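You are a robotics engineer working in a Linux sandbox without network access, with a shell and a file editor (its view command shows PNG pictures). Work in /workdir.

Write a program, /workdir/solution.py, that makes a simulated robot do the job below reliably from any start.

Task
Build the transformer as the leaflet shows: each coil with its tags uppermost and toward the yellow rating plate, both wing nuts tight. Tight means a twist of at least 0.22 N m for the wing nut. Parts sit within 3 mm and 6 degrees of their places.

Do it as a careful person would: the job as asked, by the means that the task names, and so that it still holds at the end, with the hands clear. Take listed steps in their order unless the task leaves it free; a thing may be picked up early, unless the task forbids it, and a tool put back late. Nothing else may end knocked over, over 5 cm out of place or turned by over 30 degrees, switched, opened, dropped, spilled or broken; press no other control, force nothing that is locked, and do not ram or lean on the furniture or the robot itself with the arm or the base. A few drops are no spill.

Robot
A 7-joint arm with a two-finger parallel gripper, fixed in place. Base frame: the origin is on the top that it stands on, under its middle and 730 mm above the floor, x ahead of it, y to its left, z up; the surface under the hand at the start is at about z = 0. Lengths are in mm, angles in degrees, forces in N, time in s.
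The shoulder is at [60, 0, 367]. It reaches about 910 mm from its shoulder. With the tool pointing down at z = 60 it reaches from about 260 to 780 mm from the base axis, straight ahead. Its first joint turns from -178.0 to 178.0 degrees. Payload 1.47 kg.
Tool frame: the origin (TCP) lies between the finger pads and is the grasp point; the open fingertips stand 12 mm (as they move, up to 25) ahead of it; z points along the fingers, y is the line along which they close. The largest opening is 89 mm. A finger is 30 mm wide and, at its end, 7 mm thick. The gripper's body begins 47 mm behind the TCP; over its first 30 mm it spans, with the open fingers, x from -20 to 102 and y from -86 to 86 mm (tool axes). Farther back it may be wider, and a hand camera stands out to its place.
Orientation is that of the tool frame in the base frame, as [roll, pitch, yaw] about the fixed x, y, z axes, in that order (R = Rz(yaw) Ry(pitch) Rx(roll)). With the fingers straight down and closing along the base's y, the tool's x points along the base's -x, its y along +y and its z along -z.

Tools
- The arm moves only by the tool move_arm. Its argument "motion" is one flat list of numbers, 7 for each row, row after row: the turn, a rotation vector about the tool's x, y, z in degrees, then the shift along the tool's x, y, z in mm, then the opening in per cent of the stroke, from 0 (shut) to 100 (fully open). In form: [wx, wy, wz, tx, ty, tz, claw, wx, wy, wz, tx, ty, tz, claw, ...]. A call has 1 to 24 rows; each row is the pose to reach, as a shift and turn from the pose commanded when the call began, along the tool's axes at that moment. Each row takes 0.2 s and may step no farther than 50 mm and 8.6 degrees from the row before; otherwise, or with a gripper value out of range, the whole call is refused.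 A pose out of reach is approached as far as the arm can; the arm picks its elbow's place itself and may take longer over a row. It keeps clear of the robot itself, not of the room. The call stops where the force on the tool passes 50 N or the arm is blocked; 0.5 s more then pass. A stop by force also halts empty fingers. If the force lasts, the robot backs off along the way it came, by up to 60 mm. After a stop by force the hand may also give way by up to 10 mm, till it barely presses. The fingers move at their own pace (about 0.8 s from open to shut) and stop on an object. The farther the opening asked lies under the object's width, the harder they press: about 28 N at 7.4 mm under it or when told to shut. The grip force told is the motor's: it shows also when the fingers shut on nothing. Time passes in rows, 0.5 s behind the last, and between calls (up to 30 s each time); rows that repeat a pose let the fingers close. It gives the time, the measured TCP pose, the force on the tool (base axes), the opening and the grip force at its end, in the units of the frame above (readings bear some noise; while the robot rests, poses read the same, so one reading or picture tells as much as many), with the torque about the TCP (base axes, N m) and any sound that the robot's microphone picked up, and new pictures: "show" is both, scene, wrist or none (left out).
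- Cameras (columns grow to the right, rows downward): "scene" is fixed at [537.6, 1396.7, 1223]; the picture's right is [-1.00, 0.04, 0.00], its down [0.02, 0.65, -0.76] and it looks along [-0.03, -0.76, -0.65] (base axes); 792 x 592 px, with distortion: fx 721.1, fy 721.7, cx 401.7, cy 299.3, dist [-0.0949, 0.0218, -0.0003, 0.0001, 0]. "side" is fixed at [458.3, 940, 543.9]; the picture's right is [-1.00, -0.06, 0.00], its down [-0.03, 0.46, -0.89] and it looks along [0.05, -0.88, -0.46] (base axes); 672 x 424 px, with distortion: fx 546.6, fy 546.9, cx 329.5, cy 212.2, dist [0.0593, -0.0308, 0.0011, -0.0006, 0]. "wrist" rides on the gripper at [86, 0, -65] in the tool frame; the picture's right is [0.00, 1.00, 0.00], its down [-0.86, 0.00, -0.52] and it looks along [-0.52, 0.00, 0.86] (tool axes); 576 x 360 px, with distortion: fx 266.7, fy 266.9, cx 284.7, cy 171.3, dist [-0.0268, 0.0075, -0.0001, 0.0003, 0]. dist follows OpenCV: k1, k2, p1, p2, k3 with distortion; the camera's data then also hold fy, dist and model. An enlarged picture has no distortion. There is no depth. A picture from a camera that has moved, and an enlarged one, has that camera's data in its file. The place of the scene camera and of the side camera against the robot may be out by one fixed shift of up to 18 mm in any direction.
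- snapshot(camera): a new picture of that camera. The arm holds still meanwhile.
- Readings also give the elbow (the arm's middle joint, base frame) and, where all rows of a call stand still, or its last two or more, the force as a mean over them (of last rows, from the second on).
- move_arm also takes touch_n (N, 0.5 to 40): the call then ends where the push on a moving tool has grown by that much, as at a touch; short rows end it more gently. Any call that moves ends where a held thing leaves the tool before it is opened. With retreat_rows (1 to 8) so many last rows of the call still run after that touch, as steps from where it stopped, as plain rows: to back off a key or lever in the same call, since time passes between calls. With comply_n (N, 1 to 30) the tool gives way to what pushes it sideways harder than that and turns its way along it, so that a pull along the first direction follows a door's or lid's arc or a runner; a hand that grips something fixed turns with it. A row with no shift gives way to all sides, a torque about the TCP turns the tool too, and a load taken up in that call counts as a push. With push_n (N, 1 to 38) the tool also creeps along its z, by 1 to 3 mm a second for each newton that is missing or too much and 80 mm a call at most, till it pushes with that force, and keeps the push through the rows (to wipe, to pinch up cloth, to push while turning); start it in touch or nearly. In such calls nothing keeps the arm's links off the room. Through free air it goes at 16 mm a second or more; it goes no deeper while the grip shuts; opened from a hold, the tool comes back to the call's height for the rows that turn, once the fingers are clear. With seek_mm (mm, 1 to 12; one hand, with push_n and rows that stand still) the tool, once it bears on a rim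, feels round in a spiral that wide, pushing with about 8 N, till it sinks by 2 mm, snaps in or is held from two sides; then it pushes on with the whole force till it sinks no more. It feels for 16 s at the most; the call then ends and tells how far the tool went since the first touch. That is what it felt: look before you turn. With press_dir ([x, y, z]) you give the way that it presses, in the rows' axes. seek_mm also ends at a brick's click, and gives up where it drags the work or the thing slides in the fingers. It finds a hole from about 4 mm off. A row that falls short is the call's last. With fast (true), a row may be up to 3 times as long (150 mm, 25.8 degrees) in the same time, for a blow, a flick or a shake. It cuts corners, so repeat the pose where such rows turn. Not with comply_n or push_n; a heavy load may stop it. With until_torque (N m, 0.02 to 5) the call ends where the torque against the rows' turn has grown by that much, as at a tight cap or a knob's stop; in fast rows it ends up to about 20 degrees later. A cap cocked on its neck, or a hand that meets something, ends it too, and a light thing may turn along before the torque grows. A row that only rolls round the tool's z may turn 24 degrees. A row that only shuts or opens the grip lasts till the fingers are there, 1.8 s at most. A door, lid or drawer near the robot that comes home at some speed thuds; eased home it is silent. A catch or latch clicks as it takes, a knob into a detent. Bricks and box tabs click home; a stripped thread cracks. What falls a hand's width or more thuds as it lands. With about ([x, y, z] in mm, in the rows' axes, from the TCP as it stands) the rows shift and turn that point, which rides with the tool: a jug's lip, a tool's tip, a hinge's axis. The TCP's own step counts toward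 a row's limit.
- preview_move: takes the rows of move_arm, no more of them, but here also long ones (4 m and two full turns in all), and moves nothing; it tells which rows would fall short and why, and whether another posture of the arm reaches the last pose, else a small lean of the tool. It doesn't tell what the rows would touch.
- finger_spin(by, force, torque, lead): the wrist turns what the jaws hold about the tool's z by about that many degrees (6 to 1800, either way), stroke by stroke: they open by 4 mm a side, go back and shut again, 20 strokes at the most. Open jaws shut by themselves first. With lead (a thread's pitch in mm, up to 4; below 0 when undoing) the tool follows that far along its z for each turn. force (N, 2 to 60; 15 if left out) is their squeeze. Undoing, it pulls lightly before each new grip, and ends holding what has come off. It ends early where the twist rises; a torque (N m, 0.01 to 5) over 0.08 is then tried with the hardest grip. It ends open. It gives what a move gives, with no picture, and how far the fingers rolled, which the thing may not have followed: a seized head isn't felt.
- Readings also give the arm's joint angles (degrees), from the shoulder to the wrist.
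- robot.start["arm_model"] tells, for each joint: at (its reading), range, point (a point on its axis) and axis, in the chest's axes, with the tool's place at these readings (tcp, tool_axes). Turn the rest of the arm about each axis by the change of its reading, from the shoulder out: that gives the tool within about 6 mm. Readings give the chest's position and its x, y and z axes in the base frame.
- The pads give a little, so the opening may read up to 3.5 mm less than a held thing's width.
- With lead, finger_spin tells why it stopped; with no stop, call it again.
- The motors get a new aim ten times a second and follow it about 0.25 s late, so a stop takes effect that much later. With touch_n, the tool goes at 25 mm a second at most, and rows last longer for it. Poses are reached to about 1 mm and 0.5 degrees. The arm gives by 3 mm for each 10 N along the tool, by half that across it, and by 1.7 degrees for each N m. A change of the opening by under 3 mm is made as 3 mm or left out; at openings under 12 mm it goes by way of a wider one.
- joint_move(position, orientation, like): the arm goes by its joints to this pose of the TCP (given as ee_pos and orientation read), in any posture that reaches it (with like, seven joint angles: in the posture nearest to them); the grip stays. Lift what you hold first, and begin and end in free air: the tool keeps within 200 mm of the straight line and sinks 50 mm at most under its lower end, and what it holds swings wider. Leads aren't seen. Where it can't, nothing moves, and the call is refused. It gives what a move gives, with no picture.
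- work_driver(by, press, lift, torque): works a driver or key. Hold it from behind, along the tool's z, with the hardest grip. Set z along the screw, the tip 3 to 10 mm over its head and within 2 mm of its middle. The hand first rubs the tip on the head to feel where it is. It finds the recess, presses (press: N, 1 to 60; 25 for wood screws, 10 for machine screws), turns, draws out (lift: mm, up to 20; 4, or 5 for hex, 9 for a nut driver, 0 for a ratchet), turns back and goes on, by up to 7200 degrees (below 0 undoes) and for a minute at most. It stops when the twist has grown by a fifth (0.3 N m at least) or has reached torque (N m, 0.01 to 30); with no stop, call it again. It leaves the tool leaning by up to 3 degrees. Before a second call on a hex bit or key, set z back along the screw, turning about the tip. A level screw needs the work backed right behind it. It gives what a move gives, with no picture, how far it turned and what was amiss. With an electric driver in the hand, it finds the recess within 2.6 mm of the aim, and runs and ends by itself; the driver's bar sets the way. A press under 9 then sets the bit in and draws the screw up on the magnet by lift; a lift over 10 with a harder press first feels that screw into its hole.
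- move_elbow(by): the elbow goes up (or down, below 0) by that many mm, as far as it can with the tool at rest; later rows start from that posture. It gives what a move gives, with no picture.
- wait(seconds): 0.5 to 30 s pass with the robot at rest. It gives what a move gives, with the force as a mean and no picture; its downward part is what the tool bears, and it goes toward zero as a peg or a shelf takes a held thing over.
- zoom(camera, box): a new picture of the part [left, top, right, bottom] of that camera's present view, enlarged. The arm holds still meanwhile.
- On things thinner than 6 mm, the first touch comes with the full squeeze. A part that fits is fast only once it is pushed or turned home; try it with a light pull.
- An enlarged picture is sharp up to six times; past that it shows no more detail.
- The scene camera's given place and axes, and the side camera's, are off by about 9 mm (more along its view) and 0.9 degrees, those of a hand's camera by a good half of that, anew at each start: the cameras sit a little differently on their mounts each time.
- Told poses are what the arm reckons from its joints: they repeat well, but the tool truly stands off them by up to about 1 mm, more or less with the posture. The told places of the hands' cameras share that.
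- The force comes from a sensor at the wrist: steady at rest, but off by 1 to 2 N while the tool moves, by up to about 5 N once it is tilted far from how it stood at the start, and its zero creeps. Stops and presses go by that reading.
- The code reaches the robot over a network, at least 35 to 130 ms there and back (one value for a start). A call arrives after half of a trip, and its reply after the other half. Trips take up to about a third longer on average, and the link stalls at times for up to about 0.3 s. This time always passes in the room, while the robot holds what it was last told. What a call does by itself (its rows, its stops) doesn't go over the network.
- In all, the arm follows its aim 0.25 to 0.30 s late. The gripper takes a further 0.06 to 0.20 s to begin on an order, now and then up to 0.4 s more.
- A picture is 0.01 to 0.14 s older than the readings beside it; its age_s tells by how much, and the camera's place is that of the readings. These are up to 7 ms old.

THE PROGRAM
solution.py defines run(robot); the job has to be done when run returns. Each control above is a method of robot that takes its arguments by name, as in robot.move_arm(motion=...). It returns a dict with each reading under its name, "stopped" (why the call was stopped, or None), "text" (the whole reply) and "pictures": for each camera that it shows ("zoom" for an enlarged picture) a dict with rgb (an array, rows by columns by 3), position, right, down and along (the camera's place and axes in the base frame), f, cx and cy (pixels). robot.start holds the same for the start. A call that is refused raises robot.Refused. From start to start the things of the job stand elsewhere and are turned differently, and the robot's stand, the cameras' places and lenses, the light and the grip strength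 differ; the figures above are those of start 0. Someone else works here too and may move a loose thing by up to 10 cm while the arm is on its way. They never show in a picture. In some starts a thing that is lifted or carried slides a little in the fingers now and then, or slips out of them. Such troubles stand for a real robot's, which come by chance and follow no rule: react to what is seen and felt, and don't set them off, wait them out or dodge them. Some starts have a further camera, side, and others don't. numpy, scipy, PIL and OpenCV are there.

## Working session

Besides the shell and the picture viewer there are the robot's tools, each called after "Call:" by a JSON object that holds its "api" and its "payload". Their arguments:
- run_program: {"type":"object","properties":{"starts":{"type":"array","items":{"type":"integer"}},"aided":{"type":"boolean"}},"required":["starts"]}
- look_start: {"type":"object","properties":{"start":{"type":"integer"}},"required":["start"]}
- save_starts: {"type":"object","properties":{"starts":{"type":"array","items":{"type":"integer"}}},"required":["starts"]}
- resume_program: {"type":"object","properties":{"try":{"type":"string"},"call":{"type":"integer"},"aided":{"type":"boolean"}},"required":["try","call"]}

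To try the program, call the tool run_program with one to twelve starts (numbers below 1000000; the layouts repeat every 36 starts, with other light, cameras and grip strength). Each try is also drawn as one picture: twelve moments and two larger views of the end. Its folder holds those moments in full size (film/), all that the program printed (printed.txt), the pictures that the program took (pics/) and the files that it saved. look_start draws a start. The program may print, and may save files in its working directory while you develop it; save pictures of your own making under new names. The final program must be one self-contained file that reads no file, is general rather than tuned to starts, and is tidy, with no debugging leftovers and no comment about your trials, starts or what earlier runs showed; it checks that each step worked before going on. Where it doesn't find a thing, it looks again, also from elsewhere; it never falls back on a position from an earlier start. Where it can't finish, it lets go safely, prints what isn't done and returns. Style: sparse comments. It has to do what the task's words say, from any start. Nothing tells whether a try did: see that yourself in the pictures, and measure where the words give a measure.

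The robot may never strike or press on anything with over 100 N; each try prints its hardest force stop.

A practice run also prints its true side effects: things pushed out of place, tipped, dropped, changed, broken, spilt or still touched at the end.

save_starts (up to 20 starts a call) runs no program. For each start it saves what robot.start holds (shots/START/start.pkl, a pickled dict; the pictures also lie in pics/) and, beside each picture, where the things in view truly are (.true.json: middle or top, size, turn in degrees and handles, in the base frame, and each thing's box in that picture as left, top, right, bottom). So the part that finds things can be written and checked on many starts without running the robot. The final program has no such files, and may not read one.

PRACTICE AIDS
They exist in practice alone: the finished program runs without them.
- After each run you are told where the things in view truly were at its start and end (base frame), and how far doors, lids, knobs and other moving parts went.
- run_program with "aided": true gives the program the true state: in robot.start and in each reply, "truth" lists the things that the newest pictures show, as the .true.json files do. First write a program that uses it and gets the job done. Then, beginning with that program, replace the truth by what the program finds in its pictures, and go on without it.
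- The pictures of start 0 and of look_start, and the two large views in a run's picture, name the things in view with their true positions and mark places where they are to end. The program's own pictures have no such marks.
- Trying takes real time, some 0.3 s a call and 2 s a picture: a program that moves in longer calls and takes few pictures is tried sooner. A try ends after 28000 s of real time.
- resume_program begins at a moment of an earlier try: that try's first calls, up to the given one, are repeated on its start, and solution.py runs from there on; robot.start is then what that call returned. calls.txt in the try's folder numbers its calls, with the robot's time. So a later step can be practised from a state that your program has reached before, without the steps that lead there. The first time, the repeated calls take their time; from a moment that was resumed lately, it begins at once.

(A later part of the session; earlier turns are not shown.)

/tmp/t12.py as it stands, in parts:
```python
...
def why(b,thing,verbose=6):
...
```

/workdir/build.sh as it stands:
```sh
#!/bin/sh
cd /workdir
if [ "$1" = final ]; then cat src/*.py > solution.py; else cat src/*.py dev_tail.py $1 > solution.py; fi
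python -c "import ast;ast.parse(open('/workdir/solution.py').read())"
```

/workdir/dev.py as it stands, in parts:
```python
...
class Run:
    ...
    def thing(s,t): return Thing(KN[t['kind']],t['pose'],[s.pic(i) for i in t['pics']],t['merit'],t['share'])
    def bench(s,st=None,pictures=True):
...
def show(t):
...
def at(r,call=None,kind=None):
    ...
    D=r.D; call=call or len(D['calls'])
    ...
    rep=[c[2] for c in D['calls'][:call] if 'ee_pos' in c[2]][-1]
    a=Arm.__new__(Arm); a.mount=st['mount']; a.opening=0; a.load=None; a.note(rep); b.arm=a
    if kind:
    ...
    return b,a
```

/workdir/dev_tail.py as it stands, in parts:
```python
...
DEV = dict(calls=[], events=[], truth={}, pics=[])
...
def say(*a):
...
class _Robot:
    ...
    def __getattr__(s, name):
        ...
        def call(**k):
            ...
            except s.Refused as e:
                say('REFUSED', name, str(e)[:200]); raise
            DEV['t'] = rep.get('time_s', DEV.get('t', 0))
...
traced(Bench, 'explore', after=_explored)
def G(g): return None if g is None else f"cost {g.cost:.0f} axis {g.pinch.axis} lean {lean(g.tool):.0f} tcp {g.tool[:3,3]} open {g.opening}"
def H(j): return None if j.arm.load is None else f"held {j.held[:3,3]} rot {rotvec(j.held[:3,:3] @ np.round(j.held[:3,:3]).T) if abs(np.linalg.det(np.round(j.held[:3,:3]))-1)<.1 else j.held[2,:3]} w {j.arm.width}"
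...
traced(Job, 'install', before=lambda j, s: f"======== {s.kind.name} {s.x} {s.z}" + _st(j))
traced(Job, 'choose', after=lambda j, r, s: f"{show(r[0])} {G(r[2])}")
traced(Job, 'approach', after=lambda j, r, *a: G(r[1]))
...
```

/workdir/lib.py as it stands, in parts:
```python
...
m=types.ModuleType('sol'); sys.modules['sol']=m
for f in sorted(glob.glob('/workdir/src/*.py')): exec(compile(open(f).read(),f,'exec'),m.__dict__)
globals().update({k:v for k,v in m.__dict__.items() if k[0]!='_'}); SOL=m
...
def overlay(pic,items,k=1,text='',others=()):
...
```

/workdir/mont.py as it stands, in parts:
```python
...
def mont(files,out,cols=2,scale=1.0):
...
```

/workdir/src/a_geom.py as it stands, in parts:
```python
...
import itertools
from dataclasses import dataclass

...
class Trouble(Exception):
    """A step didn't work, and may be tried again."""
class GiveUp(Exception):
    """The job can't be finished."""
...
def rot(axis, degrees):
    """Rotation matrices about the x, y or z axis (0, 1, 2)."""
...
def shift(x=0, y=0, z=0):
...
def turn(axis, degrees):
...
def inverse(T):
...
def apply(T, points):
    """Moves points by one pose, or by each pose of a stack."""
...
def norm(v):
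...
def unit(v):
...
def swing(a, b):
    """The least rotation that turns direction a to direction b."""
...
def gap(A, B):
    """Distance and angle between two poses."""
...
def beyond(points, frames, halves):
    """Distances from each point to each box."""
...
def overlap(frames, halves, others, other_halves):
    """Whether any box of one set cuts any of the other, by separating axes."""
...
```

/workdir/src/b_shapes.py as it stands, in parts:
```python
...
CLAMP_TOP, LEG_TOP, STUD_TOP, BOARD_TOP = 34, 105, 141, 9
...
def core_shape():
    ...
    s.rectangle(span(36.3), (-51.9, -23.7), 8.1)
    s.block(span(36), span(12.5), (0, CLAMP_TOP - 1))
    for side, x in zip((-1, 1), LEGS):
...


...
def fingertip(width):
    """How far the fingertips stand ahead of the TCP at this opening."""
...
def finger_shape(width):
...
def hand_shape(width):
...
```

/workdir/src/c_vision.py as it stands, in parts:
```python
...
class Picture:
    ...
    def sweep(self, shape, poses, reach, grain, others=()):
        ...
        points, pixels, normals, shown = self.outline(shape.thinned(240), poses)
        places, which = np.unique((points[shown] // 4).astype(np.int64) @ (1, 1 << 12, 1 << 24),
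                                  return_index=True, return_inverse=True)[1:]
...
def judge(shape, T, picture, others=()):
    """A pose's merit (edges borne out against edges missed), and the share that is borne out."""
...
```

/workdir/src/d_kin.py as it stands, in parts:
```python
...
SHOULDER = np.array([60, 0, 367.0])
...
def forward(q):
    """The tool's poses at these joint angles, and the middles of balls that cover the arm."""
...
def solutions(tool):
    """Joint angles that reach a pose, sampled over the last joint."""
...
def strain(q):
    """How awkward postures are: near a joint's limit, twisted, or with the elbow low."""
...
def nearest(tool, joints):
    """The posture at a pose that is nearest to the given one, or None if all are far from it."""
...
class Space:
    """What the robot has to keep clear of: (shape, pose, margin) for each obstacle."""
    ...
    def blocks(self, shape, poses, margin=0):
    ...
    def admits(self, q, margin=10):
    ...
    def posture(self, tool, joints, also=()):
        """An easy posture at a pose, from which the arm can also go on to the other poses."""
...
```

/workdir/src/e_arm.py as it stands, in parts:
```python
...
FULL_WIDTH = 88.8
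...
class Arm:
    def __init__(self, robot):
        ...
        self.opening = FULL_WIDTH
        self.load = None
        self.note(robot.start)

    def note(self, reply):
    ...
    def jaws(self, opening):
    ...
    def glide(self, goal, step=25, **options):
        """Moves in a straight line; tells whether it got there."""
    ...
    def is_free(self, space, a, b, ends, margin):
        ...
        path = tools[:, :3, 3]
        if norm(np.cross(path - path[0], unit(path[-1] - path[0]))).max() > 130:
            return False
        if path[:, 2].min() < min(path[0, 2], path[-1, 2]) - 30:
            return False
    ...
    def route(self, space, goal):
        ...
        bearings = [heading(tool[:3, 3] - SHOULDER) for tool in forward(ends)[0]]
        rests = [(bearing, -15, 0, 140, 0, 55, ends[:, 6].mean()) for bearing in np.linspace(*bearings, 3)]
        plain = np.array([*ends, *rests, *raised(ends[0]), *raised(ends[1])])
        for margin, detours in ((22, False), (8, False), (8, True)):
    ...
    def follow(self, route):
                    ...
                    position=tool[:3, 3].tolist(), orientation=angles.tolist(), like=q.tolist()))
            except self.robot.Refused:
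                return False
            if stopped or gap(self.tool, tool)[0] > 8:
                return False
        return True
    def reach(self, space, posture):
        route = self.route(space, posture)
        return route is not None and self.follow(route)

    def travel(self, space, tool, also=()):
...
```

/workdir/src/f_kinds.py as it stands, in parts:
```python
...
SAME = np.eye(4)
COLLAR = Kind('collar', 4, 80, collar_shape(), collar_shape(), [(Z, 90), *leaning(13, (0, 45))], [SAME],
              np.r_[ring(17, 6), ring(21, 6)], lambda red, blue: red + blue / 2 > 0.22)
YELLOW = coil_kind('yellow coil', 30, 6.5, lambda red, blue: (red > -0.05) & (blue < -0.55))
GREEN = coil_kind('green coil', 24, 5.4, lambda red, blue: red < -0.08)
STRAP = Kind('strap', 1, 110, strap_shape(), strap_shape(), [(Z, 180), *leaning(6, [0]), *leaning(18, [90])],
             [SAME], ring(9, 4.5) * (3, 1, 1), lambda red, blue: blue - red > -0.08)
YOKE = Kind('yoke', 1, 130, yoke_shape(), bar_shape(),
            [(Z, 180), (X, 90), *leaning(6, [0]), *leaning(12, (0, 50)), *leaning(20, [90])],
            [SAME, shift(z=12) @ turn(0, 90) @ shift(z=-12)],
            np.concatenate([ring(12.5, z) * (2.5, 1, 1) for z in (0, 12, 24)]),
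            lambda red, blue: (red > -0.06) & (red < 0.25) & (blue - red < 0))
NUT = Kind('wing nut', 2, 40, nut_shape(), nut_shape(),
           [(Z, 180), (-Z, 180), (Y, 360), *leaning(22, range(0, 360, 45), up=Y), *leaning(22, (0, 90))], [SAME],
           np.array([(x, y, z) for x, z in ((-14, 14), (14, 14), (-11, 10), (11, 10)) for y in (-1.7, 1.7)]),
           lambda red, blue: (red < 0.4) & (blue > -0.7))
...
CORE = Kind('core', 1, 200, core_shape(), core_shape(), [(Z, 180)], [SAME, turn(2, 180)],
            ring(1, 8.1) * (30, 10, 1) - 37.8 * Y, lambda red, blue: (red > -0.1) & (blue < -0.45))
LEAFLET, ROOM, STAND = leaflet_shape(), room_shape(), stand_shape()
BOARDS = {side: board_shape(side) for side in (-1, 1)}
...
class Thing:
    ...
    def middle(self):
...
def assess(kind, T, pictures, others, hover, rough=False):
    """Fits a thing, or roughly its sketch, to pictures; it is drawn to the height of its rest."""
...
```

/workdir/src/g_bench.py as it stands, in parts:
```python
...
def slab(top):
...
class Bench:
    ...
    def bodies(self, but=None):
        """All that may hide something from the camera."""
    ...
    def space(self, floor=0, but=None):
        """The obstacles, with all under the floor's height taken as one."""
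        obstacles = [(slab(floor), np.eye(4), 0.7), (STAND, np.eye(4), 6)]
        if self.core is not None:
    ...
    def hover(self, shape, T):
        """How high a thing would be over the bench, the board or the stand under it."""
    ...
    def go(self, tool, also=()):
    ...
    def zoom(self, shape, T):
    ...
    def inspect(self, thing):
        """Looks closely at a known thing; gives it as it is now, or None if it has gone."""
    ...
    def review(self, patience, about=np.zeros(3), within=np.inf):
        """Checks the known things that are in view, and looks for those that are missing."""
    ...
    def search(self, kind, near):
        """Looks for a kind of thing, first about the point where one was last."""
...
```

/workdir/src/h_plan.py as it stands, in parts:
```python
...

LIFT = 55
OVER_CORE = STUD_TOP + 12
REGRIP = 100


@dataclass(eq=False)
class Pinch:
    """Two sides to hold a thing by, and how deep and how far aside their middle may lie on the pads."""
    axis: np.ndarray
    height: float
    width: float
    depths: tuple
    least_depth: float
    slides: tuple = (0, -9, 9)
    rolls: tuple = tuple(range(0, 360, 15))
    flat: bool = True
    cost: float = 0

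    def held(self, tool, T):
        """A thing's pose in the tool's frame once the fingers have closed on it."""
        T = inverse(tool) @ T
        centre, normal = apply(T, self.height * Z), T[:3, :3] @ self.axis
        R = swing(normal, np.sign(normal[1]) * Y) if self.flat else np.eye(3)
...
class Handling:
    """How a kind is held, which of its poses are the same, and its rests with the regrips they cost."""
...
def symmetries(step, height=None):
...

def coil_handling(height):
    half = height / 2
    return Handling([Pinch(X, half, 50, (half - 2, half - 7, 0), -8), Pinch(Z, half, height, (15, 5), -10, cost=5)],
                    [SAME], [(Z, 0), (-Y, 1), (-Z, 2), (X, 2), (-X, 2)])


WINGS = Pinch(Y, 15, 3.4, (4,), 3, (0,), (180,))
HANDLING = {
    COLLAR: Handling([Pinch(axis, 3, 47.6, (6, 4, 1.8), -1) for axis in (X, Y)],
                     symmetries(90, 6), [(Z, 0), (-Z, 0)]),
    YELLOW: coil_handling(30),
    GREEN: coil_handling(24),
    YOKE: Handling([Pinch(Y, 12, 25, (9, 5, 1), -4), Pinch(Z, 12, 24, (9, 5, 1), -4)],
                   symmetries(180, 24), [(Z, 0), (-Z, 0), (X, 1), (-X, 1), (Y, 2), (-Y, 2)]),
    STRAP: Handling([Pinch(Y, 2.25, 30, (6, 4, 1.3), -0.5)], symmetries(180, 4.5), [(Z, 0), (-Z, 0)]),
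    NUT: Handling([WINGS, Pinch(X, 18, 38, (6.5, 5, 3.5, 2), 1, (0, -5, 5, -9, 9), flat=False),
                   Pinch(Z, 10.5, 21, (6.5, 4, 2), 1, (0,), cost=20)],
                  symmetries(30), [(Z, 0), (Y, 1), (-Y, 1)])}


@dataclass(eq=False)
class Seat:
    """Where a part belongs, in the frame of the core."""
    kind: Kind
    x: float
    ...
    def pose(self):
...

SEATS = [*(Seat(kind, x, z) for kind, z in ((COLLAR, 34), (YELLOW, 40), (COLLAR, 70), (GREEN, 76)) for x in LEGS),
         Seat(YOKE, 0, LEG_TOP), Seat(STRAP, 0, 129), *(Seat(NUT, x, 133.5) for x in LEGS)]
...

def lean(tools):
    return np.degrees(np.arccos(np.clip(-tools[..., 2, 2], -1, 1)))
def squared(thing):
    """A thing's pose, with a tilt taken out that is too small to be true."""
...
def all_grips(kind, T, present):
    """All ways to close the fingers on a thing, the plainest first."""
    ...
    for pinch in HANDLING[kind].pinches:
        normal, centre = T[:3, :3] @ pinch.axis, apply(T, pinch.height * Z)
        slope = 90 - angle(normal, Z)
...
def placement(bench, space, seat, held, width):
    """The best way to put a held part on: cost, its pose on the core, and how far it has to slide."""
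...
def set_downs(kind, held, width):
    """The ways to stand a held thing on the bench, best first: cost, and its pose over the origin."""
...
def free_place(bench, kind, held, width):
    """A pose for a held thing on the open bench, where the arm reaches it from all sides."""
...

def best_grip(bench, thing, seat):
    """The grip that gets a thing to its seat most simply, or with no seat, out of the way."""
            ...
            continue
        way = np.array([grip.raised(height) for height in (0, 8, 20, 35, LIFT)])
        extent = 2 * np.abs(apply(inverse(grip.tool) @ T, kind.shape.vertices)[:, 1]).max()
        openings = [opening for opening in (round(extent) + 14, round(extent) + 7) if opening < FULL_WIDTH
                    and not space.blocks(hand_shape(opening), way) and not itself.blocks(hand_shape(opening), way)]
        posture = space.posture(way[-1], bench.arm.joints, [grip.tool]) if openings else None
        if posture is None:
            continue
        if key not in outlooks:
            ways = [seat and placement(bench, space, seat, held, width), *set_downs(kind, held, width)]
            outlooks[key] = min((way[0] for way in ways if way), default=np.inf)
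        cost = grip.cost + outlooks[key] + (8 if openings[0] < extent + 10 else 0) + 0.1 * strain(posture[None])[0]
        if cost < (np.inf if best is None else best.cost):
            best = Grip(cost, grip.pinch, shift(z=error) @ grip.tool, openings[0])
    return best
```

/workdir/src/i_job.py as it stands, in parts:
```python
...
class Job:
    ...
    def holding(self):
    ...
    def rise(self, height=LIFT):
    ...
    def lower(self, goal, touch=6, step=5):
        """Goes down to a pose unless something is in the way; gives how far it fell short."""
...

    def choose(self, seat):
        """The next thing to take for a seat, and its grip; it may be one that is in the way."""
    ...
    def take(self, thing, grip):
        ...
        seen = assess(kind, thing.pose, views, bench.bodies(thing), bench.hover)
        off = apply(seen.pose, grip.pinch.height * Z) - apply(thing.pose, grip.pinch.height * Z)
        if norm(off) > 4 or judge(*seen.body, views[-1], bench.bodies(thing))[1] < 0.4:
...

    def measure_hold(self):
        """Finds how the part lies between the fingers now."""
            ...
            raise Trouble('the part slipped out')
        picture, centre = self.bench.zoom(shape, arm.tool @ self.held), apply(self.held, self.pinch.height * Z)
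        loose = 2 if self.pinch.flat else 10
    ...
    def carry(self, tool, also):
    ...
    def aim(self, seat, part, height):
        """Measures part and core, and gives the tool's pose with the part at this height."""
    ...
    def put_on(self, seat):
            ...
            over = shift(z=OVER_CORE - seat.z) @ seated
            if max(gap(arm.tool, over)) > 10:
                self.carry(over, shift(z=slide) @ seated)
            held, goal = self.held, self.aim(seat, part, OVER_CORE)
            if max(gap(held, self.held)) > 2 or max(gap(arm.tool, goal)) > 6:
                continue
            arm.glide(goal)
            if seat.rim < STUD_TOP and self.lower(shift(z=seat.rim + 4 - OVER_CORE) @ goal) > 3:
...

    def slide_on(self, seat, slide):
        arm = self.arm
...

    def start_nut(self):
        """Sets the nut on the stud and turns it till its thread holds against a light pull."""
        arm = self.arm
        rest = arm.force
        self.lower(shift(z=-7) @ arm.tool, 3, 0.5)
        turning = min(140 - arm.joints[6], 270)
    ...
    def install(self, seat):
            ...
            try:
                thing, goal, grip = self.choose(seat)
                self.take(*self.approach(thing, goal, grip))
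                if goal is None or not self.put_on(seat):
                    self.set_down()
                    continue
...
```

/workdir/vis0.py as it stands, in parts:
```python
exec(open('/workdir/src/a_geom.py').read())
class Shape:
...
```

View /workdir/v/a.png

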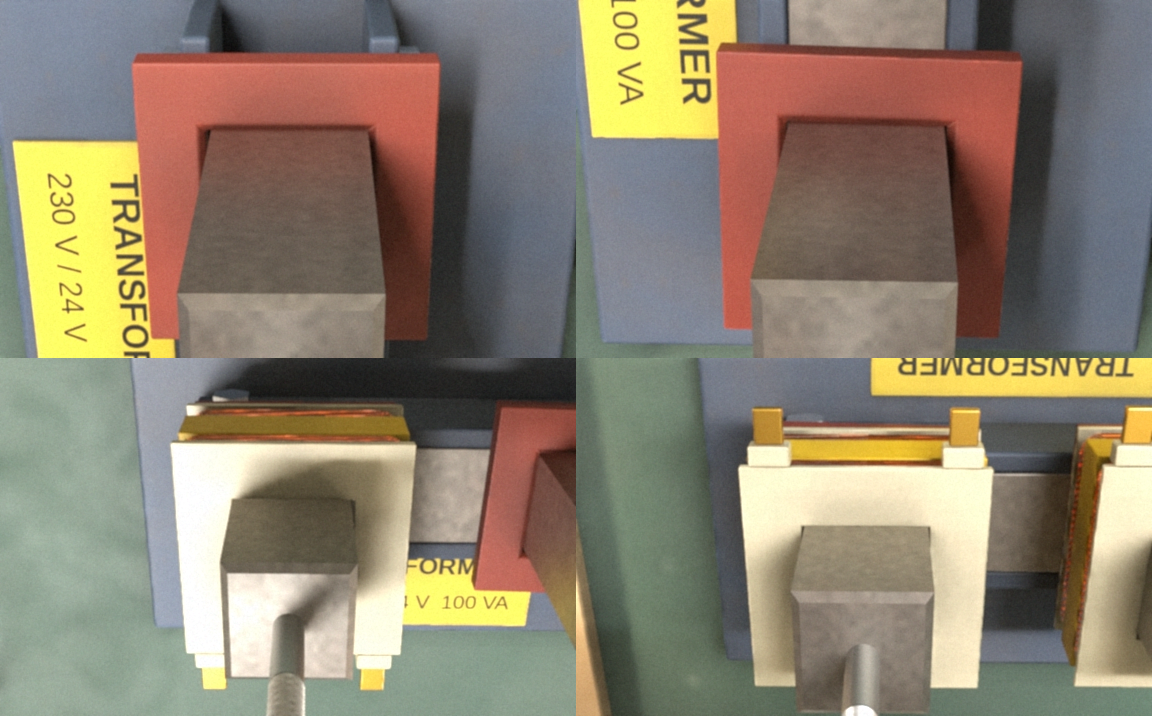

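```bash
cd /workdir && cat > ed.py <<'EOF'
def sub(f,a,b,n=1):
    f='/workdir/src/'+f if '/' not in f and f!='dev_tail.py' else f
    s=open(f).read(); assert s.count(a)>=1,(f,a); open(f,'w').write(s.replace(a,b,n))
def between(f,a,b,new):
    f='/workdir/src/'+f if '/' not in f and f!='dev_tail.py' else f
    s=open(f).read(); i=s.index(a); j=s.index(b,i+1) if b else len(s); open(f,'w').write(s[:i]+new+s[j:])
EOF
python - <<'EOF'
from ed import *
sub('h_plan.py','((COLLAR, 34), (YELLOW, 40), (COLLAR, 70), (GREEN, 76))','((COLLAR, 36), (YELLOW, 42), (COLLAR, 72), (GREEN, 78))')
sub('b_shapes.py','(0, CLAMP_TOP - 1))','(0, CLAMP_TOP + 1))')
sub('h_plan.py',' + 0.1 * strain(posture[None])[0]\n        if cost <',' + 0.25 * max(abs(posture[4]) - 70, 0)\n        if cost <')
sub('e_arm.py','''        self.load = None
        self.note''','''        self.load = None
        self.refused = []
        self.note''')
sub('e_arm.py','''        if norm(np.cross(path - path[0], unit(path[-1] - path[0]))).max() > 130:
            return False
''','''        if norm(path[:, None] - np.linspace(path[0], path[-1], 20)).min(1).max() > 130:
            return False
        if any(norm(a - start) + norm(b - end) < 40 for start, end in self.refused):
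            return False
''')
sub('e_arm.py','''        rests = [(bearing, -15, 0, 140, 0, 55, ends[:, 6].mean()) for bearing in np.linspace(*bearings, 3)]
''','''        rests = [(bearing, -15, 0, 140, 0, 55, roll) for bearing in np.linspace(*bearings, 3)
                 for roll in (ends[:, 6].mean(), -90, 0, 90)[:1 + 3 * bool(self.refused)]]
''')
sub('e_arm.py','''            except self.robot.Refused:
                return False
''','''            except self.robot.Refused:
                self.refused.append((self.joints, q))
                return False
''')
sub('e_arm.py','''        route = self.route(space, posture)
        return route is not None and self.follow(route)
''','''        for _ in range(8):
            known, route = len(self.refused), self.route(space, posture)
            if route is not None and self.follow(route):
                return True
            if len(self.refused) == known:
                break
        return False
''')
sub('i_job.py','''            if max(gap(arm.tool, over)) > 10:
                self.carry(over, shift(z=slide) @ seated)
            held, goal = self.held, self.aim(seat, part, OVER_CORE)
            if max(gap(held, self.held)) > 2 or max(gap(arm.tool, goal)) > 6:
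                continue
''','''            if max(gap(arm.tool, over)) > 20:
                self.carry(over, shift(z=slide) @ seated)
            held, goal = self.held, self.aim(seat, part, OVER_CORE)
            if max(gap(held, self.held)) > 2 or max(gap(arm.tool, goal)) > 20:
                continue
''')
between('i_job.py','    def slide_on','    def start_nut','''    def feel_down(self, goal, rest, step):
        """Goes down to a pose and yields to the side that a chamfer pushes it to."""
        arm = self.arm
        for _ in range(5):
            short = self.lower(shift(z=goal - arm.tool[2, 3]) @ arm.tool, 6, step)
            push = arm.force - rest
            if push[2] < 3 and short < 2 or norm(push[:2]) < 0.2 * push[2]:
                break
            arm.glide(shift(*0.6 * unit(push * (1, 1, 0))) @ arm.tool)
        return short

    def slide_on(self, seat, slide):
        arm = self.arm
        rest, below = arm.force, arm.tool[2, 3] - (arm.tool @ self.held)[2, 3]
        below = arm.tool[2, 3] - apply(arm.tool @ self.held, seat.kind.shape.vertices)[:, 2].min()
        if self.feel_down(below + seat.rim - 6, rest, 1) > 2:
            return False
        short = self.feel_down(below + seat.z + slide + 0.5, rest, 4)
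        return self.holding() and slide + short < seat.slack + 4

''')
sub('i_job.py',"        rest, below = arm.force, arm.tool[2, 3] - (arm.tool @ self.held)[2, 3]\n","        rest = arm.force\n")
sub('dev_tail.py',"say('REFUSED', name, str(e)[:200])","say('REFUSED', name, str(e)[:200], np.array(k.get('like', ())), [c[2]['joint angles'] for c in DEV['calls'] if 'joint angles' in c[2]][-1:])")
EOF
sed -i 's/a.load=None; a.note/a.load=None; a.refused=[]; a.note/' dev.py
cat > /tmp/a.py <<'EOF'
import sys; sys.path.insert(0,'/workdir'); sys.path.insert(0,'/tmp')
from t12 import *
r=Run('014_start3'); b=r.bench(); b.arm.tool=forward(b.arm.joints)[0]
for t in b.things:
    if t.kind is NUT and t.middle[1]>0:
        why(b,t); print(inverse(b.boards[-1])@t.pose); 
        mont([overlay(p,[t.body,(BOARDS[-1],b.boards[-1])]) for p in t.pictures],'v/a.png',2)
EOF
python /tmp/a.py| sed 's/np.int64//g'
```

```text
wing nut [393.4 151.8   8.3] tilt 85 yaw -59 m67 s0.70 hover 0.0 [(((0), 'table', 'boards'), 782), (((0), 'table'), 150), (((2), 'table', 'boards'), 145), (((0), 'boards'), 120), (((0), 'table', 'boards', 'things'), 84), (((2), 'table', 'boards', 'things'), 67), (((2), 'boards'), 16), (((0), 'boards', 'things'), 4), (((2), 'table'), 4)]
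[[   0.34   -0.22    0.92   20.86]
 [   0.87   -0.3    -0.39 -118.13]
 [   0.36    0.93    0.09    7.39]
 [   0.      0.      0.      1.  ]]
```

View /workdir/v/a.png

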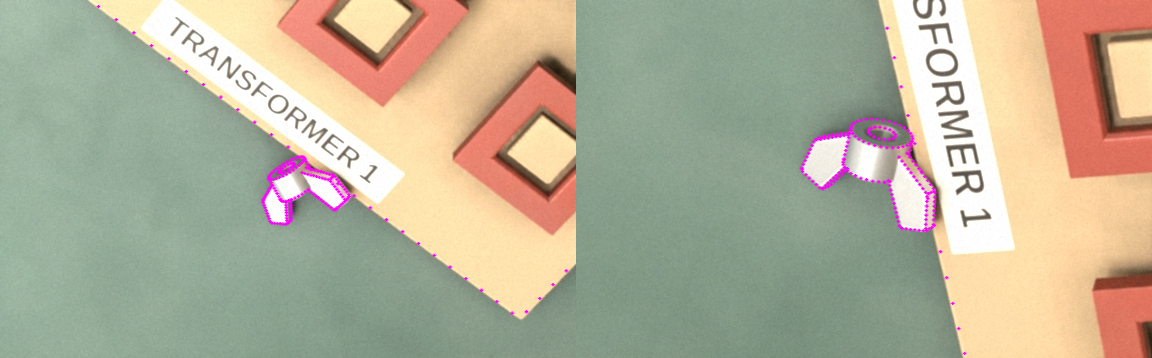

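```bash
cd /workdir && python - <<'EOF'
from ed import *
between('h_plan.py','@dataclass(eq=False)\nclass Grip','def lean(','''@dataclass(eq=False)
class Grip:
    cost: float
    pinch: Pinch
    tool: np.ndarray
    opening: float = 0
    slant: float = 0

    def raised(self, height):
        """The tool's pose on its way in, which runs along the pads and ends steeply."""
        up = Z - self.tool[:3, 1] * self.tool[2, 1]
        back = self.tool[:3, 2] - up * self.tool[2, 2] / up[2]
        return shift(*height * up / up[2] - self.slant * max(height - STEEP, 0) * unit(back)) @ self.tool


''')
sub('h_plan.py','LIFT = 55\n','LIFT, STEEP = 55, 13\n')
between('h_plan.py','        way = np.array([grip.raised(height)','        if key not in outlooks','''        extent = 2 * np.abs(apply(inverse(grip.tool) @ T, kind.shape.vertices)[:, 1]).max()
        if not finds_way_in(grip, extent, space, itself):
            continue
        posture = space.posture(grip.raised(LIFT), bench.arm.joints, [grip.tool])
        if posture is None:
            continue
''')
sub('h_plan.py','(8 if openings[0] < extent + 10 else 0)','(8 if grip.opening < extent + 10 else 0) + 3 * grip.slant')
sub('h_plan.py','shift(z=error) @ grip.tool, openings[0])','shift(z=error) @ grip.tool, grip.opening, grip.slant)')
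sub('h_plan.py','''def best_grip(''','''def finds_way_in(grip, extent, space, itself):
    """Sets the opening and the slant with which the hand gets to a grip."""
    for grip.opening in (round(extent) + 14, round(extent) + 7):
        hand = hand_shape(min(grip.opening, 88))
        if grip.opening < FULL_WIDTH and not space.blocks(hand, grip.tool):
            for grip.slant in (0, 1, 2.2) if lean(grip.tool) > 10 else (0,):
                way = np.array([grip.raised(height) for height in (0, 6, STEEP, 22, 32, 43, LIFT)])
                if not space.blocks(hand, way) and not itself.blocks(hand, way):
                    return True
    return False


def best_grip(''')
sub('h_plan.py','''    NUT: Handling([WINGS, Pinch(X,''','''    NUT: Handling([WINGS, Pinch(Y, 15, 3.4, (3, 1), 0, (0,), (120, 135, 150, 165, 195, 210, 225, 240), cost=10),
                   Pinch(X,''')
open('src/h_plan.py','a').write('''def best_push(bench, thing):
    """The way of the shut fingers that pushes a thing to where there is more room, or None."""
    space, points = bench.space(but=thing), apply(thing.pose, thing.kind.shape.vertices)
    around = bench.space(-20, thing)
    found = []
    for bearing, height, side in itertools.product(range(0, 360, 20), (3, BOARD_TOP + 1.5), (90, -90)):
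        ahead = rot(2, bearing) @ X
        behind = ((points - thing.middle) @ ahead).min() - 11
        tips = thing.middle * (1, 1, 0) + (height + fingertip(0)) * Z + behind * ahead
        start = pose(rot(2, bearing + side) @ rot(0, 180), tips)
        way = np.array([shift(*step) @ start for step in (LIFT * Z, 25 * Z, 0 * Z, 22 * ahead, PUSH * ahead)])
        moved = np.array([shift(*(length * ahead + 3 * Z)) @ thing.pose for length in (10, 25, PUSH)])
        if height > points[:, 2].max() - 3 or space.blocks(hand_shape(0), way):
            continue
        if not around.blocks(thing.kind.shape, moved, -1.5):
            room = beyond(apply(moved[-1:], thing.kind.shape.middle), around.frames[1:], around.halves[1:]).min()
            found.append((height - room + 2 * norm(start[:3, 0] - bench.arm.tool[:3, 0]), way[[0, 2, 4]]))
    found.sort(key=lambda push: push[0])
    return next((way for _, way in found if space.posture(way[0], bench.arm.joints, way[1:]) is not None), None)


''')
sub('h_plan.py','REGRIP = 100\n','REGRIP = 100\nPUSH = 42\n')
sub('g_bench.py','(STAND, np.eye(4), 6)]','(STAND, np.eye(4), 5)]')
EOF
tail -c 1500 src/h_plan.py | head -20 >/dev/null
cat > /tmp/t11.py <<'EOF'
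import sys; sys.path.insert(0,'/workdir')
from dev import *
def plan(tag,verbose=True):
  r=Run(tag); b=r.bench(pictures=False); b.arm.tool=forward(b.arm.joints)[0]
  for seat in SEATS:
    t0=time.time(); plans=[(t,best_grip(b,t,seat)) for t in b.things if t.kind is seat.kind]; none=[p[0] for p in plans if not p[1]]; plans=[p for p in plans if p[1]]
    if not plans:
        for t in none: P=best_push(b,t); print(tag,show(t),'NO PLAN; push',None if P is None else (P[1][:3,3],P[2][:3,3]),f'{time.time()-t0:.1f}s')
        b.built.append((seat.kind,seat.pose)); b.things=[t for t in b.things if t not in none[:1]]; continue
    t,g=min(plans,key=lambda p:p[1].cost); b.things.remove(t); held=g.pinch.held(g.tool,squared(t)); pl=placement(b,b.space(),seat,held,g.pinch.width)
    if pl: info=f'slide {pl[2]} lean {lean(pl[1]@inverse(held)):.0f}'
    else:
        P=free_place(b,t.kind,held,g.pinch.width); info=f'stage up {P[2,:3]} lean {lean(P@inverse(held)):.0f}' if P is not None else 'NO PLACE'
    if verbose or g.cost>60 or g.slant: print(f'{tag} {seat.kind.name[:6]} r{norm((t.middle-SHOULDER)[:2]):.0f} up {t.pose[2,:3]} cost {g.cost:.0f} ax {g.pinch.axis.argmax()} lean {lean(g.tool):.0f} slant {g.slant} at {apply(held,g.pinch.height*Z).round(0)} open {g.opening} | {info} | {time.time()-t0:.1f}s')
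    b.built.append((seat.kind,seat.pose))
if __name__=='__main__':
  for tag in sys.argv[1:]: plan(tag,False)
EOF
python /tmp/t11.py 014_start3 012_start31 012_start0
```

```text
014_start3 wing nut [393.4 151.8   8.3] tilt 85 yaw -59 m67 s0.70 NO PLAN; push (array([414.14, 134.38,  34.73]), array([381.97, 161.38,  34.73])) 0.6s
012_start31 collar r149 up [ 0.01 -0.    1.  ] cost 37 ax 0 lean 30 slant 1 at [ 0. -0. 21.] open 62 | slide 8 lean 30 | 1.2s
012_start31 yoke r699 up [-0.    1.    0.01] cost 313 ax 2 lean 0 slant 0 at [ 0.  0. 24.] open 38 | stage up [0. 1. 0.] lean 0 | 1.4s
012_start31 wing nut [453.5 303.   10.4] tilt 91 yaw 21 m65 s0.69 NO PLAN; push (array([474.35, 285.5 ,  34.73]), array([442.17, 312.5 ,  34.73])) 1.6s
012_start31 wing nut [  94.2 -143.7   17.7] tilt 2 yaw 46 m83 s0.79 NO PLAN; push None 1.8s
012_start31 wing nut [  94.2 -143.7   17.7] tilt 2 yaw 46 m83 s0.79 NO PLAN; push None 0.8s
012_start0 yoke r693 up [-0.    0.93 -0.35] cost 260 ax 2 lean 31 slant 0 at [ 9.  0. 20.] open 43 | stage up [-1.  0.  0.] lean 60 | 1.3s
012_start0 wing n r786 up [ 0.    1.   -0.02] cost 241 ax 0 lean 30 slant 0 at [-9. -0. 21.] open 52 | stage up [0. 1. 0.] lean 30 | 1.1s
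```

```bash
cd /workdir && cat > /tmp/t12.py <<'EOF'
import sys; sys.path.insert(0,'/workdir')
from dev import *
from collections import Counter
def why(b,thing,seat=None):
    kind,T=thing.kind,squared(thing); e=b.hover(kind.shape,T); T=shift(z=-e*(abs(e)<3))@T
    space,itself=b.space(but=thing),Space([(kind.shape,T,1)]); C=Counter()
    parts={'table':Space([(slab(0),SAME,.7)]),'stand':Space([(STAND,SAME,5)]),'boards':Space([(BOARDS[s],B,.7) for s,B in b.boards.items()]),'things':Space([(*t.body,2) for t in b.things if t is not thing]+[(CORE.shape,b.core,1.5)]),'leaflet':Space([(LEAFLET,b.leaflet,8)]),'itself':itself}
    for g in all_grips(kind,T,b.arm.tool):
        ext=2*np.abs(apply(inverse(g.tool)@T,kind.shape.vertices)[:,1]).max()
        bad=[n for n,s in parts.items() if s.blocks(hand_shape(min(round(ext)+7,88)),g.tool) or n!='itself' and s.blocks(finger_shape(round(g.pinch.width)),g.tool)]
        if not bad and not finds_way_in(g,ext,space,itself): bad=['way']
        if not bad:
            q=solutions(g.tool); bad=['ik'] if not len(q) else ['arm'] if not space.admits(q).any() else ['also'] if space.posture(g.raised(LIFT),b.arm.joints,[g.tool]) is None else ['ok']
            if bad==['ok'] and not set_downs(kind,g.pinch.held(g.tool,T),g.pinch.width): bad=['noset']
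        C[(int(g.pinch.axis.argmax()),*bad)]+=1
    print(show(thing),f'hover {e:.1f}',C.most_common(14))
if __name__=='__main__':
  r=Run('012_start31'); b=r.bench(pictures=False); b.arm.tool=forward(b.arm.joints)[0]
  b.things=[t for t in b.things if t.kind is NUT]
  for t in b.things: why(b,t)
EOF
python /tmp/t12.py
```

```text
wing nut [453.5 303.   10.4] tilt 91 yaw 21 m65 s0.69 hover 2.9 [((0, 'table', 'boards'), 978), ((2, 'table', 'boards'), 204), ((0, 'boards'), 102), ((2, 'boards'), 12)]
wing nut [  94.2 -143.7   17.7] tilt 2 yaw 46 m83 s0.79 hover -1.8 [((0, 'stand'), 393), ((1, 'stand', 'boards'), 80), ((0, 'stand', 'boards', 'itself'), 61), ((0, 'stand', 'boards'), 59), ((0, 'table', 'stand', 'boards', 'itself'), 51), ((0, 'stand', 'itself'), 50), ((1, 'stand'), 34), ((0, 'table', 'stand', 'boards'), 33), ((1, 'table', 'stand', 'boards'), 24), ((0, 'table', 'boards', 'itself'), 21), ((1, 'boards'), 16), ((0, 'table', 'stand'), 15), ((1, 'table', 'boards'), 14), ((0, 'table', 'boards'), 10)]
```

```bash
cd /workdir && sed -i 's/self\.pinch\.height \* Z/self.pinch.centre/g; s/grip\.pinch\.height \* Z/grip.pinch.centre/g; s/pinch\.height \* Z/pinch.centre/g; s/self\.height \* Z/self.centre/g' src/h_plan.py src/i_job.py && sed -i 's/g.pinch.height\*Z/g.pinch.centre/' /tmp/t11.py && python - <<'EOF'
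from ed import *
sub('h_plan.py','    height: float\n    width','    centre: np.ndarray\n    width')
between('h_plan.py','def coil_handling','@dataclass(eq=False)\nclass Seat','''def coil_handling(height):
    half = height / 2
    pinches = [Pinch(X, half * Z, 50, (half - 2, half - 7, 0), -8),
               Pinch(Z, half * Z, height, (15, 5), -10, cost=5)]
    return Handling(pinches, [SAME], [(Z, 0), (-Y, 1), (-Z, 2), (X, 2), (-X, 2)])


NUT_PINCHES = [Pinch(Y, 15 * Z, 3.4, (4,), 3, (0,), (180,)),
               Pinch(X, 18 * Z, 38, (6.5, 5, 3.5, 2), 1, (0, -5, 5, -9, 9), flat=False),
               Pinch(Z, 10.5 * Z, 21, (6.5, 4, 2), 1, (0,), cost=20),
               *(Pinch(Y, 15 * Z - 14 * side * X, 3.4, (5, 3), 1, (0, -5, 5),
                       tuple(180 + side * np.array((30, 45, 60, 67))), cost=20) for side in (-1, 1))]
HANDLING = {
    COLLAR: Handling([Pinch(axis, 3 * Z, 47.6, (6, 4, 1.8), -1) for axis in (X, Y)],
                     symmetries(90, 6), [(Z, 0), (-Z, 0)]),
    YELLOW: coil_handling(30),
    GREEN: coil_handling(24),
    YOKE: Handling([Pinch(Y, 12 * Z, 25, (9, 5, 1), -4), Pinch(Z, 12 * Z, 24, (9, 5, 1), -4)],
                   symmetries(180, 24), [(Z, 0), (-Z, 0), (X, 1), (-X, 1), (Y, 2), (-Y, 2)]),
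    STRAP: Handling([Pinch(Y, 2.25 * Z, 30, (6, 4, 1.3), -0.5)], symmetries(180, 4.5), [(Z, 0), (-Z, 0)]),
    NUT: Handling(NUT_PINCHES, symmetries(30), [(Z, 0), (Y, 1), (-Y, 1)])}


''')
EOF
cat > /tmp/a.py <<'EOF'
import sys; sys.path.insert(0,'/workdir'); sys.path.insert(0,'/tmp')
from t12 import *
for p in NUT_PINCHES[3:]:
  for roll in p.rolls:
    for d in p.depths:
      T=pose(swing(Y,p.axis),p.centre)@turn(1,roll)@shift(0,0,d-fingertip(3.4))
      print(p.centre,roll,T[:3,2],d,[Space([(NUT.shape,SAME,0)]).halves[:1].size and overlap((T@shift(s)@finger_shape(3).frames),finger_shape(3).halves,NUT.shape.frames[:1],NUT.shape.halves[:1]) for s in (0,-5,5)])
EOF
python /tmp/a.py | head -8; python /tmp/t12.py;  python /tmp/t11.py 012_start31
```

```text
[14.  0. 15.] 150 [ 0.5   0.   -0.87] 5 [True, True, True]
[14.  0. 15.] 150 [ 0.5   0.   -0.87] 3 [True, True, True]
[14.  0. 15.] 135 [ 0.71  0.   -0.71] 5 [True, True, True]
[14.  0. 15.] 135 [ 0.71  0.   -0.71] 3 [True, True, True]
[14.  0. 15.] 120 [ 0.87  0.   -0.5 ] 5 [True, True, True]
[14.  0. 15.] 120 [ 0.87  0.   -0.5 ] 3 [True, True, True]
[14.  0. 15.] 113 [ 0.92  0.   -0.39] 5 [True, True, True]
[14.  0. 15.] 113 [ 0.92  0.   -0.39] 3 [True, True, True]
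wing nut [453.5 303.   10.4] tilt 91 yaw 21 m65 s0.69 hover 2.9 [((0, 'table', 'boards'), 978), ((2, 'table', 'boards'), 204), ((0, 'boards'), 102), ((2, 'boards'), 12)]
wing nut [  94.2 -143.7   17.7] tilt 2 yaw 46 m83 s0.79 hover -1.8 [((0, 'stand'), 393), ((1, 'stand', 'boards'), 245), ((1, 'table', 'stand', 'boards'), 211), ((0, 'stand', 'boards', 'itself'), 61), ((0, 'stand', 'boards'), 59), ((0, 'table', 'stand', 'boards', 'itself'), 51), ((0, 'stand', 'itself'), 50), ((0, 'table', 'stand', 'boards'), 33), ((1, 'stand'), 22), ((0, 'table', 'boards', 'itself'), 21), ((0, 'table', 'stand'), 15), ((0, 'table', 'boards'), 10), ((0, 'boards', 'itself'), 9), ((1, 'table', 'boards'), 9)]
012_start31 collar r149 up [ 0.01 -0.    1.  ] cost 37 ax 0 lean 30 slant 1 at [ 0. -0. 21.] open 62 | slide 8 lean 30 | 1.5s
012_start31 yoke r699 up [-0.    1.    0.01] cost 313 ax 2 lean 0 slant 0 at [ 0.  0. 24.] open 38 | stage up [0. 1. 0.] lean 0 | 1.1s
012_start31 wing nut [453.5 303.   10.4] tilt 91 yaw 21 m65 s0.69 NO PLAN; push (array([474.35, 285.5 ,  34.73]), array([442.17, 312.5 ,  34.73])) 1.5s
012_start31 wing nut [  94.2 -143.7   17.7] tilt 2 yaw 46 m83 s0.79 NO PLAN; push None 1.7s
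012_start31 wing nut [  94.2 -143.7   17.7] tilt 2 yaw 46 m83 s0.79 NO PLAN; push None 0.8s
```

```bash
cd /workdir && sed -i 's/15 \* Z - 14 \* side \* X/15 * Z + 14 * side * X/' src/h_plan.py && python /tmp/a.py | head -8; python /tmp/t12.py;  python /tmp/t11.py 012_start31
```

```text
[-14.   0.  15.] 150 [ 0.5   0.   -0.87] 5 [False, False, False]
[-14.   0.  15.] 150 [ 0.5   0.   -0.87] 3 [False, False, False]
[-14.   0.  15.] 135 [ 0.71  0.   -0.71] 5 [False, False, False]
[-14.   0.  15.] 135 [ 0.71  0.   -0.71] 3 [False, False, False]
[-14.   0.  15.] 120 [ 0.87  0.   -0.5 ] 5 [False, False, False]
[-14.   0.  15.] 120 [ 0.87  0.   -0.5 ] 3 [False, False, False]
[-14.   0.  15.] 113 [ 0.92  0.   -0.39] 5 [False, False, False]
[-14.   0.  15.] 113 [ 0.92  0.   -0.39] 3 [False, False, False]
wing nut [453.5 303.   10.4] tilt 91 yaw 21 m65 s0.69 hover 2.9 [((0, 'table', 'boards'), 978), ((2, 'table', 'boards'), 204), ((0, 'boards'), 102), ((2, 'boards'), 12)]
wing nut [  94.2 -143.7   17.7] tilt 2 yaw 46 m83 s0.79 hover -1.8 [((0, 'stand'), 393), ((1, 'stand', 'boards'), 138), ((1, 'table', 'stand', 'boards'), 119), ((1, 'table', 'boards'), 94), ((1, 'boards'), 74), ((0, 'stand', 'boards', 'itself'), 61), ((0, 'stand', 'boards'), 59), ((0, 'table', 'stand', 'boards', 'itself'), 51), ((0, 'stand', 'itself'), 50), ((1, 'stand'), 42), ((0, 'table', 'stand', 'boards'), 33), ((0, 'table', 'boards', 'itself'), 21), ((1, 'ok'), 16), ((0, 'table', 'stand'), 15)]
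012_start31 collar r149 up [ 0.01 -0.    1.  ] cost 37 ax 0 lean 30 slant 1 at [ 0. -0. 21.] open 62 | slide 8 lean 30 | 1.2s
012_start31 yoke r699 up [-0.    1.    0.01] cost 313 ax 2 lean 0 slant 0 at [ 0.  0. 24.] open 38 | stage up [0. 1. 0.] lean 0 | 1.2s
012_start31 wing n r148 up [-0.03 -0.01  1.  ] cost 158 ax 1 lean 30 slant 0 at [-5. -0. 21.] open 29 | stage up [0. 0. 1.] lean 30 | 2.2s
012_start31 wing nut [453.5 303.   10.4] tilt 91 yaw 21 m65 s0.69 NO PLAN; push (array([474.35, 285.5 ,  34.73]), array([442.17, 312.5 ,  34.73])) 0.6s
```

```bash
cd /workdir && python - <<'EOF'
from ed import *
sub('h_plan.py','''    slant: float = 0

''','''    slant: float = 0
    push: np.ndarray = None

''')
between('h_plan.py','def best_push',None,'''def best_push(bench, thing):
    """How the shut fingers can push a thing to where there is more room, or None."""
    space, points = bench.space(but=thing), apply(thing.pose, thing.kind.shape.vertices)
    around, pushes = bench.space(-20, thing), []
    for bearing, height, side in itertools.product(range(0, 360, 20), (3, BOARD_TOP + 1.5), (90, -90)):
        ahead = rot(2, bearing) @ X
        behind = ((points - thing.middle) @ ahead).min() - 11
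        start = pose(rot(2, bearing + side) @ rot(0, 180),
                     thing.middle * (1, 1, 0) + (height + fingertip(0)) * Z + behind * ahead)
        steps = (LIFT * Z, 25 * Z, 0 * Z, PUSH * ahead / 2, PUSH * ahead)
        way = np.array([shift(*step) @ start for step in steps])
        moved = np.array([shift(*(length * ahead + 3 * Z)) @ thing.pose for length in (10, 25, PUSH)])
        if height > points[:, 2].max() - 3 or space.blocks(hand_shape(0), way):
            continue
        if not around.blocks(thing.kind.shape, moved, -1.5):
            room = beyond(apply(moved[-1:], thing.kind.shape.middle), around.frames[1:], around.halves[1:])
            cost = height - room.min() + 2 * norm(start[:3, 0] - bench.arm.tool[:3, 0])
            pushes.append(Grip(cost, None, start, push=PUSH * ahead))
    for grip in sorted(pushes, key=lambda grip: grip.cost):
        ends = [grip.tool, shift(*grip.push) @ grip.tool]
        if space.posture(grip.raised(LIFT), bench.arm.joints, ends) is not None:
            return grip
    return None


''')
sub('a_geom.py','import dataclass','import dataclass, replace')
between('i_job.py','    def choose','    def measure_hold','''    def enter(self, grip):
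        """Brings the fingers down about a thing; tells whether nothing was in their way."""
        if grip.slant and not self.arm.glide(grip.raised(STEEP), 5, touch_n=6):
            return False
        return self.lower(grip.tool) < 3

    def leave(self, grip):
        here = replace(grip, tool=self.arm.tool)
        for height in (STEEP, LIFT) if grip.slant else (LIFT,):
            self.arm.glide(here.raised(height), 12)

    def choose(self, seat):
        """The next thing to handle for a seat, and how to plan that; it may be one in the way."""
        bench = self.bench
        if not any(thing.kind is seat.kind for thing in bench.things):
            bench.search(seat.kind, self.last_place)
        wanted = [thing for thing in bench.things if thing.kind is seat.kind]
        if not wanted:
            raise GiveUp(f'no {seat.kind.name} was found')
        beside = [thing for thing in bench.things if thing not in wanted
                  and any(norm(thing.middle - other.middle) < 110 for other in wanted)]
        for things, plan in ((wanted, lambda thing: best_grip(bench, thing, seat)),
                             (wanted, lambda thing: best_push(bench, thing)),
                             (beside, lambda thing: best_grip(bench, thing, None))):
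            grips = {thing: grip for thing in things if (grip := plan(thing))}
            if grips:
                thing = min(grips, key=lambda thing: grips[thing].cost + min(
                    norm(thing.middle - other.middle) for other in wanted))
                return thing, grips[thing], plan
        bench.things = [thing for thing in bench.things if thing not in wanted]
        self.last_place = wanted[0].middle
        raise Trouble(f'no way to take the {seat.kind.name}')

    def approach(self, thing, grip, plan):
        """Comes over a thing and looks again, till thing and grip agree."""
        arm, bench = self.arm, self.bench
        for _ in range(4):
            self.last_place = thing.middle
            if not bench.go(grip.raised(LIFT), [grip.tool]):
                bench.things.remove(thing)
                raise Trouble('no way to the part')
            arm.jaws(grip.opening or 40)
            seen = bench.inspect(thing)
            if seen is not None:
                bench.review(0, seen.middle, 130)
            if seen not in bench.things or seen.kind is not thing.kind:
                raise Trouble('the part is not where it was')
            thing, grip = seen, plan(seen)
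            if grip is None:
                raise Trouble('no room for the fingers')
            distance, turned = gap(arm.tool, grip.raised(LIFT))
            if distance < 15 and turned < 18 and nearest(grip.tool, arm.joints) is not None:
                if abs(grip.opening - arm.opening) > 2:
                    arm.jaws(grip.opening)
                arm.glide(grip.raised(LIFT))
                return thing, grip
        raise Trouble('the part looks different each time')

    def push(self, thing, grip):
        arm = self.arm
        if self.enter(grip):
            start = arm.tool
            arm.glide(shift(*grip.push, ) @ start, 4, touch_n=8)
            way = (arm.tool - start)[:3, 3]
            thing.pose, thing.pictures = shift(*way - 4 * unit(way)) @ thing.pose, []
            arm.glide(shift(*-4 * unit(way)) @ arm.tool)
        self.rise()
        arm.jaws(40)
        self.last_place = thing.middle
        self.bench.inspect(thing)

    def take(self, thing, grip):
        arm, bench, kind = self.arm, self.bench, thing.kind
        if not self.enter(grip):
            self.leave(grip)
            bench.review(6, thing.middle, 130)
            raise Trouble('something is in the way of the fingers')
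        views, others = [*thing.pictures[-1:], bench.zoom(*thing.body)], bench.bodies(thing)
        seen, thing.pictures = assess(kind, thing.pose, views, others, bench.hover), []
        off = apply(seen.pose, grip.pinch.centre) - apply(thing.pose, grip.pinch.centre)
        if norm(off) > 4 or judge(*seen.body, views[-1], others)[1] < 0.4:
            self.leave(grip)
            raise Trouble('the part has moved')
        for _ in range(3):
            miss = (grip.tool[:3, 3] + off - arm.tool[:3, 3]) * (1, 1, 0)
            if abs(miss @ arm.tool[:3, 0]) < (0.4 if grip.pinch is NUT_PINCHES[0] else 2) and norm(miss) < 2:
                break
            arm.glide(shift(*0.7 * miss) @ arm.tool)
        held = grip.pinch.held(arm.tool, squared(seen))
        arm.jaws(0)
        if not -4.5 < arm.width - grip.pinch.width < 5 or arm.width < 2:
            arm.jaws(grip.opening)
            self.leave(grip)
            raise Trouble('the fingers did not close on the part')
        bench.things.remove(thing)
        self.kind, self.pinch, arm.load = kind, grip.pinch, (kind.shape, held)
        self.leave(grip)
        self.measure_hold()

''')
sub('i_job.py','shift(*grip.push, )','shift(*grip.push)')
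sub('i_job.py','''                thing, goal, grip = self.choose(seat)
                self.take(*self.approach(thing, goal, grip))
                if goal is None or not self.put_on(seat):
''','''                thing, grip = self.approach(*self.choose(seat))
                if grip.push is not None:
                    self.push(thing, grip)
                    continue
                self.take(thing, grip)
                if thing.kind is not seat.kind or not self.put_on(seat):
''')
sub('dev_tail.py','''f"{show(r[0])} {G(r[2])}")''','''f"{show(r[0])} {G(r[1])}")''')
sub('dev_tail.py','''axis {g.pinch.axis} lean {lean(g.tool):.0f} tcp {g.tool[:3,3]} open {g.opening}"''','''{'push' if g.pinch is None else 'XYZ'[g.pinch.axis.argmax()]} lean {lean(g.tool):.0f} tcp {g.tool[:3,3]} open {g.opening} slant {g.slant}"''')
EOF
sed -i 's/(P\[1\]\[:3,3\],P\[2\]\[:3,3\])/(P.tool[:3,3],P.push)/' /tmp/t11.py; python /tmp/t11.py 014_start3 && ./build.sh
```

```text
014_start3 wing nut [393.4 151.8   8.3] tilt 85 yaw -59 m67 s0.70 NO PLAN; push (array([414.14, 134.38,  34.73]), array([-32.17,  27.  ,   0.  ])) 1.1s
```

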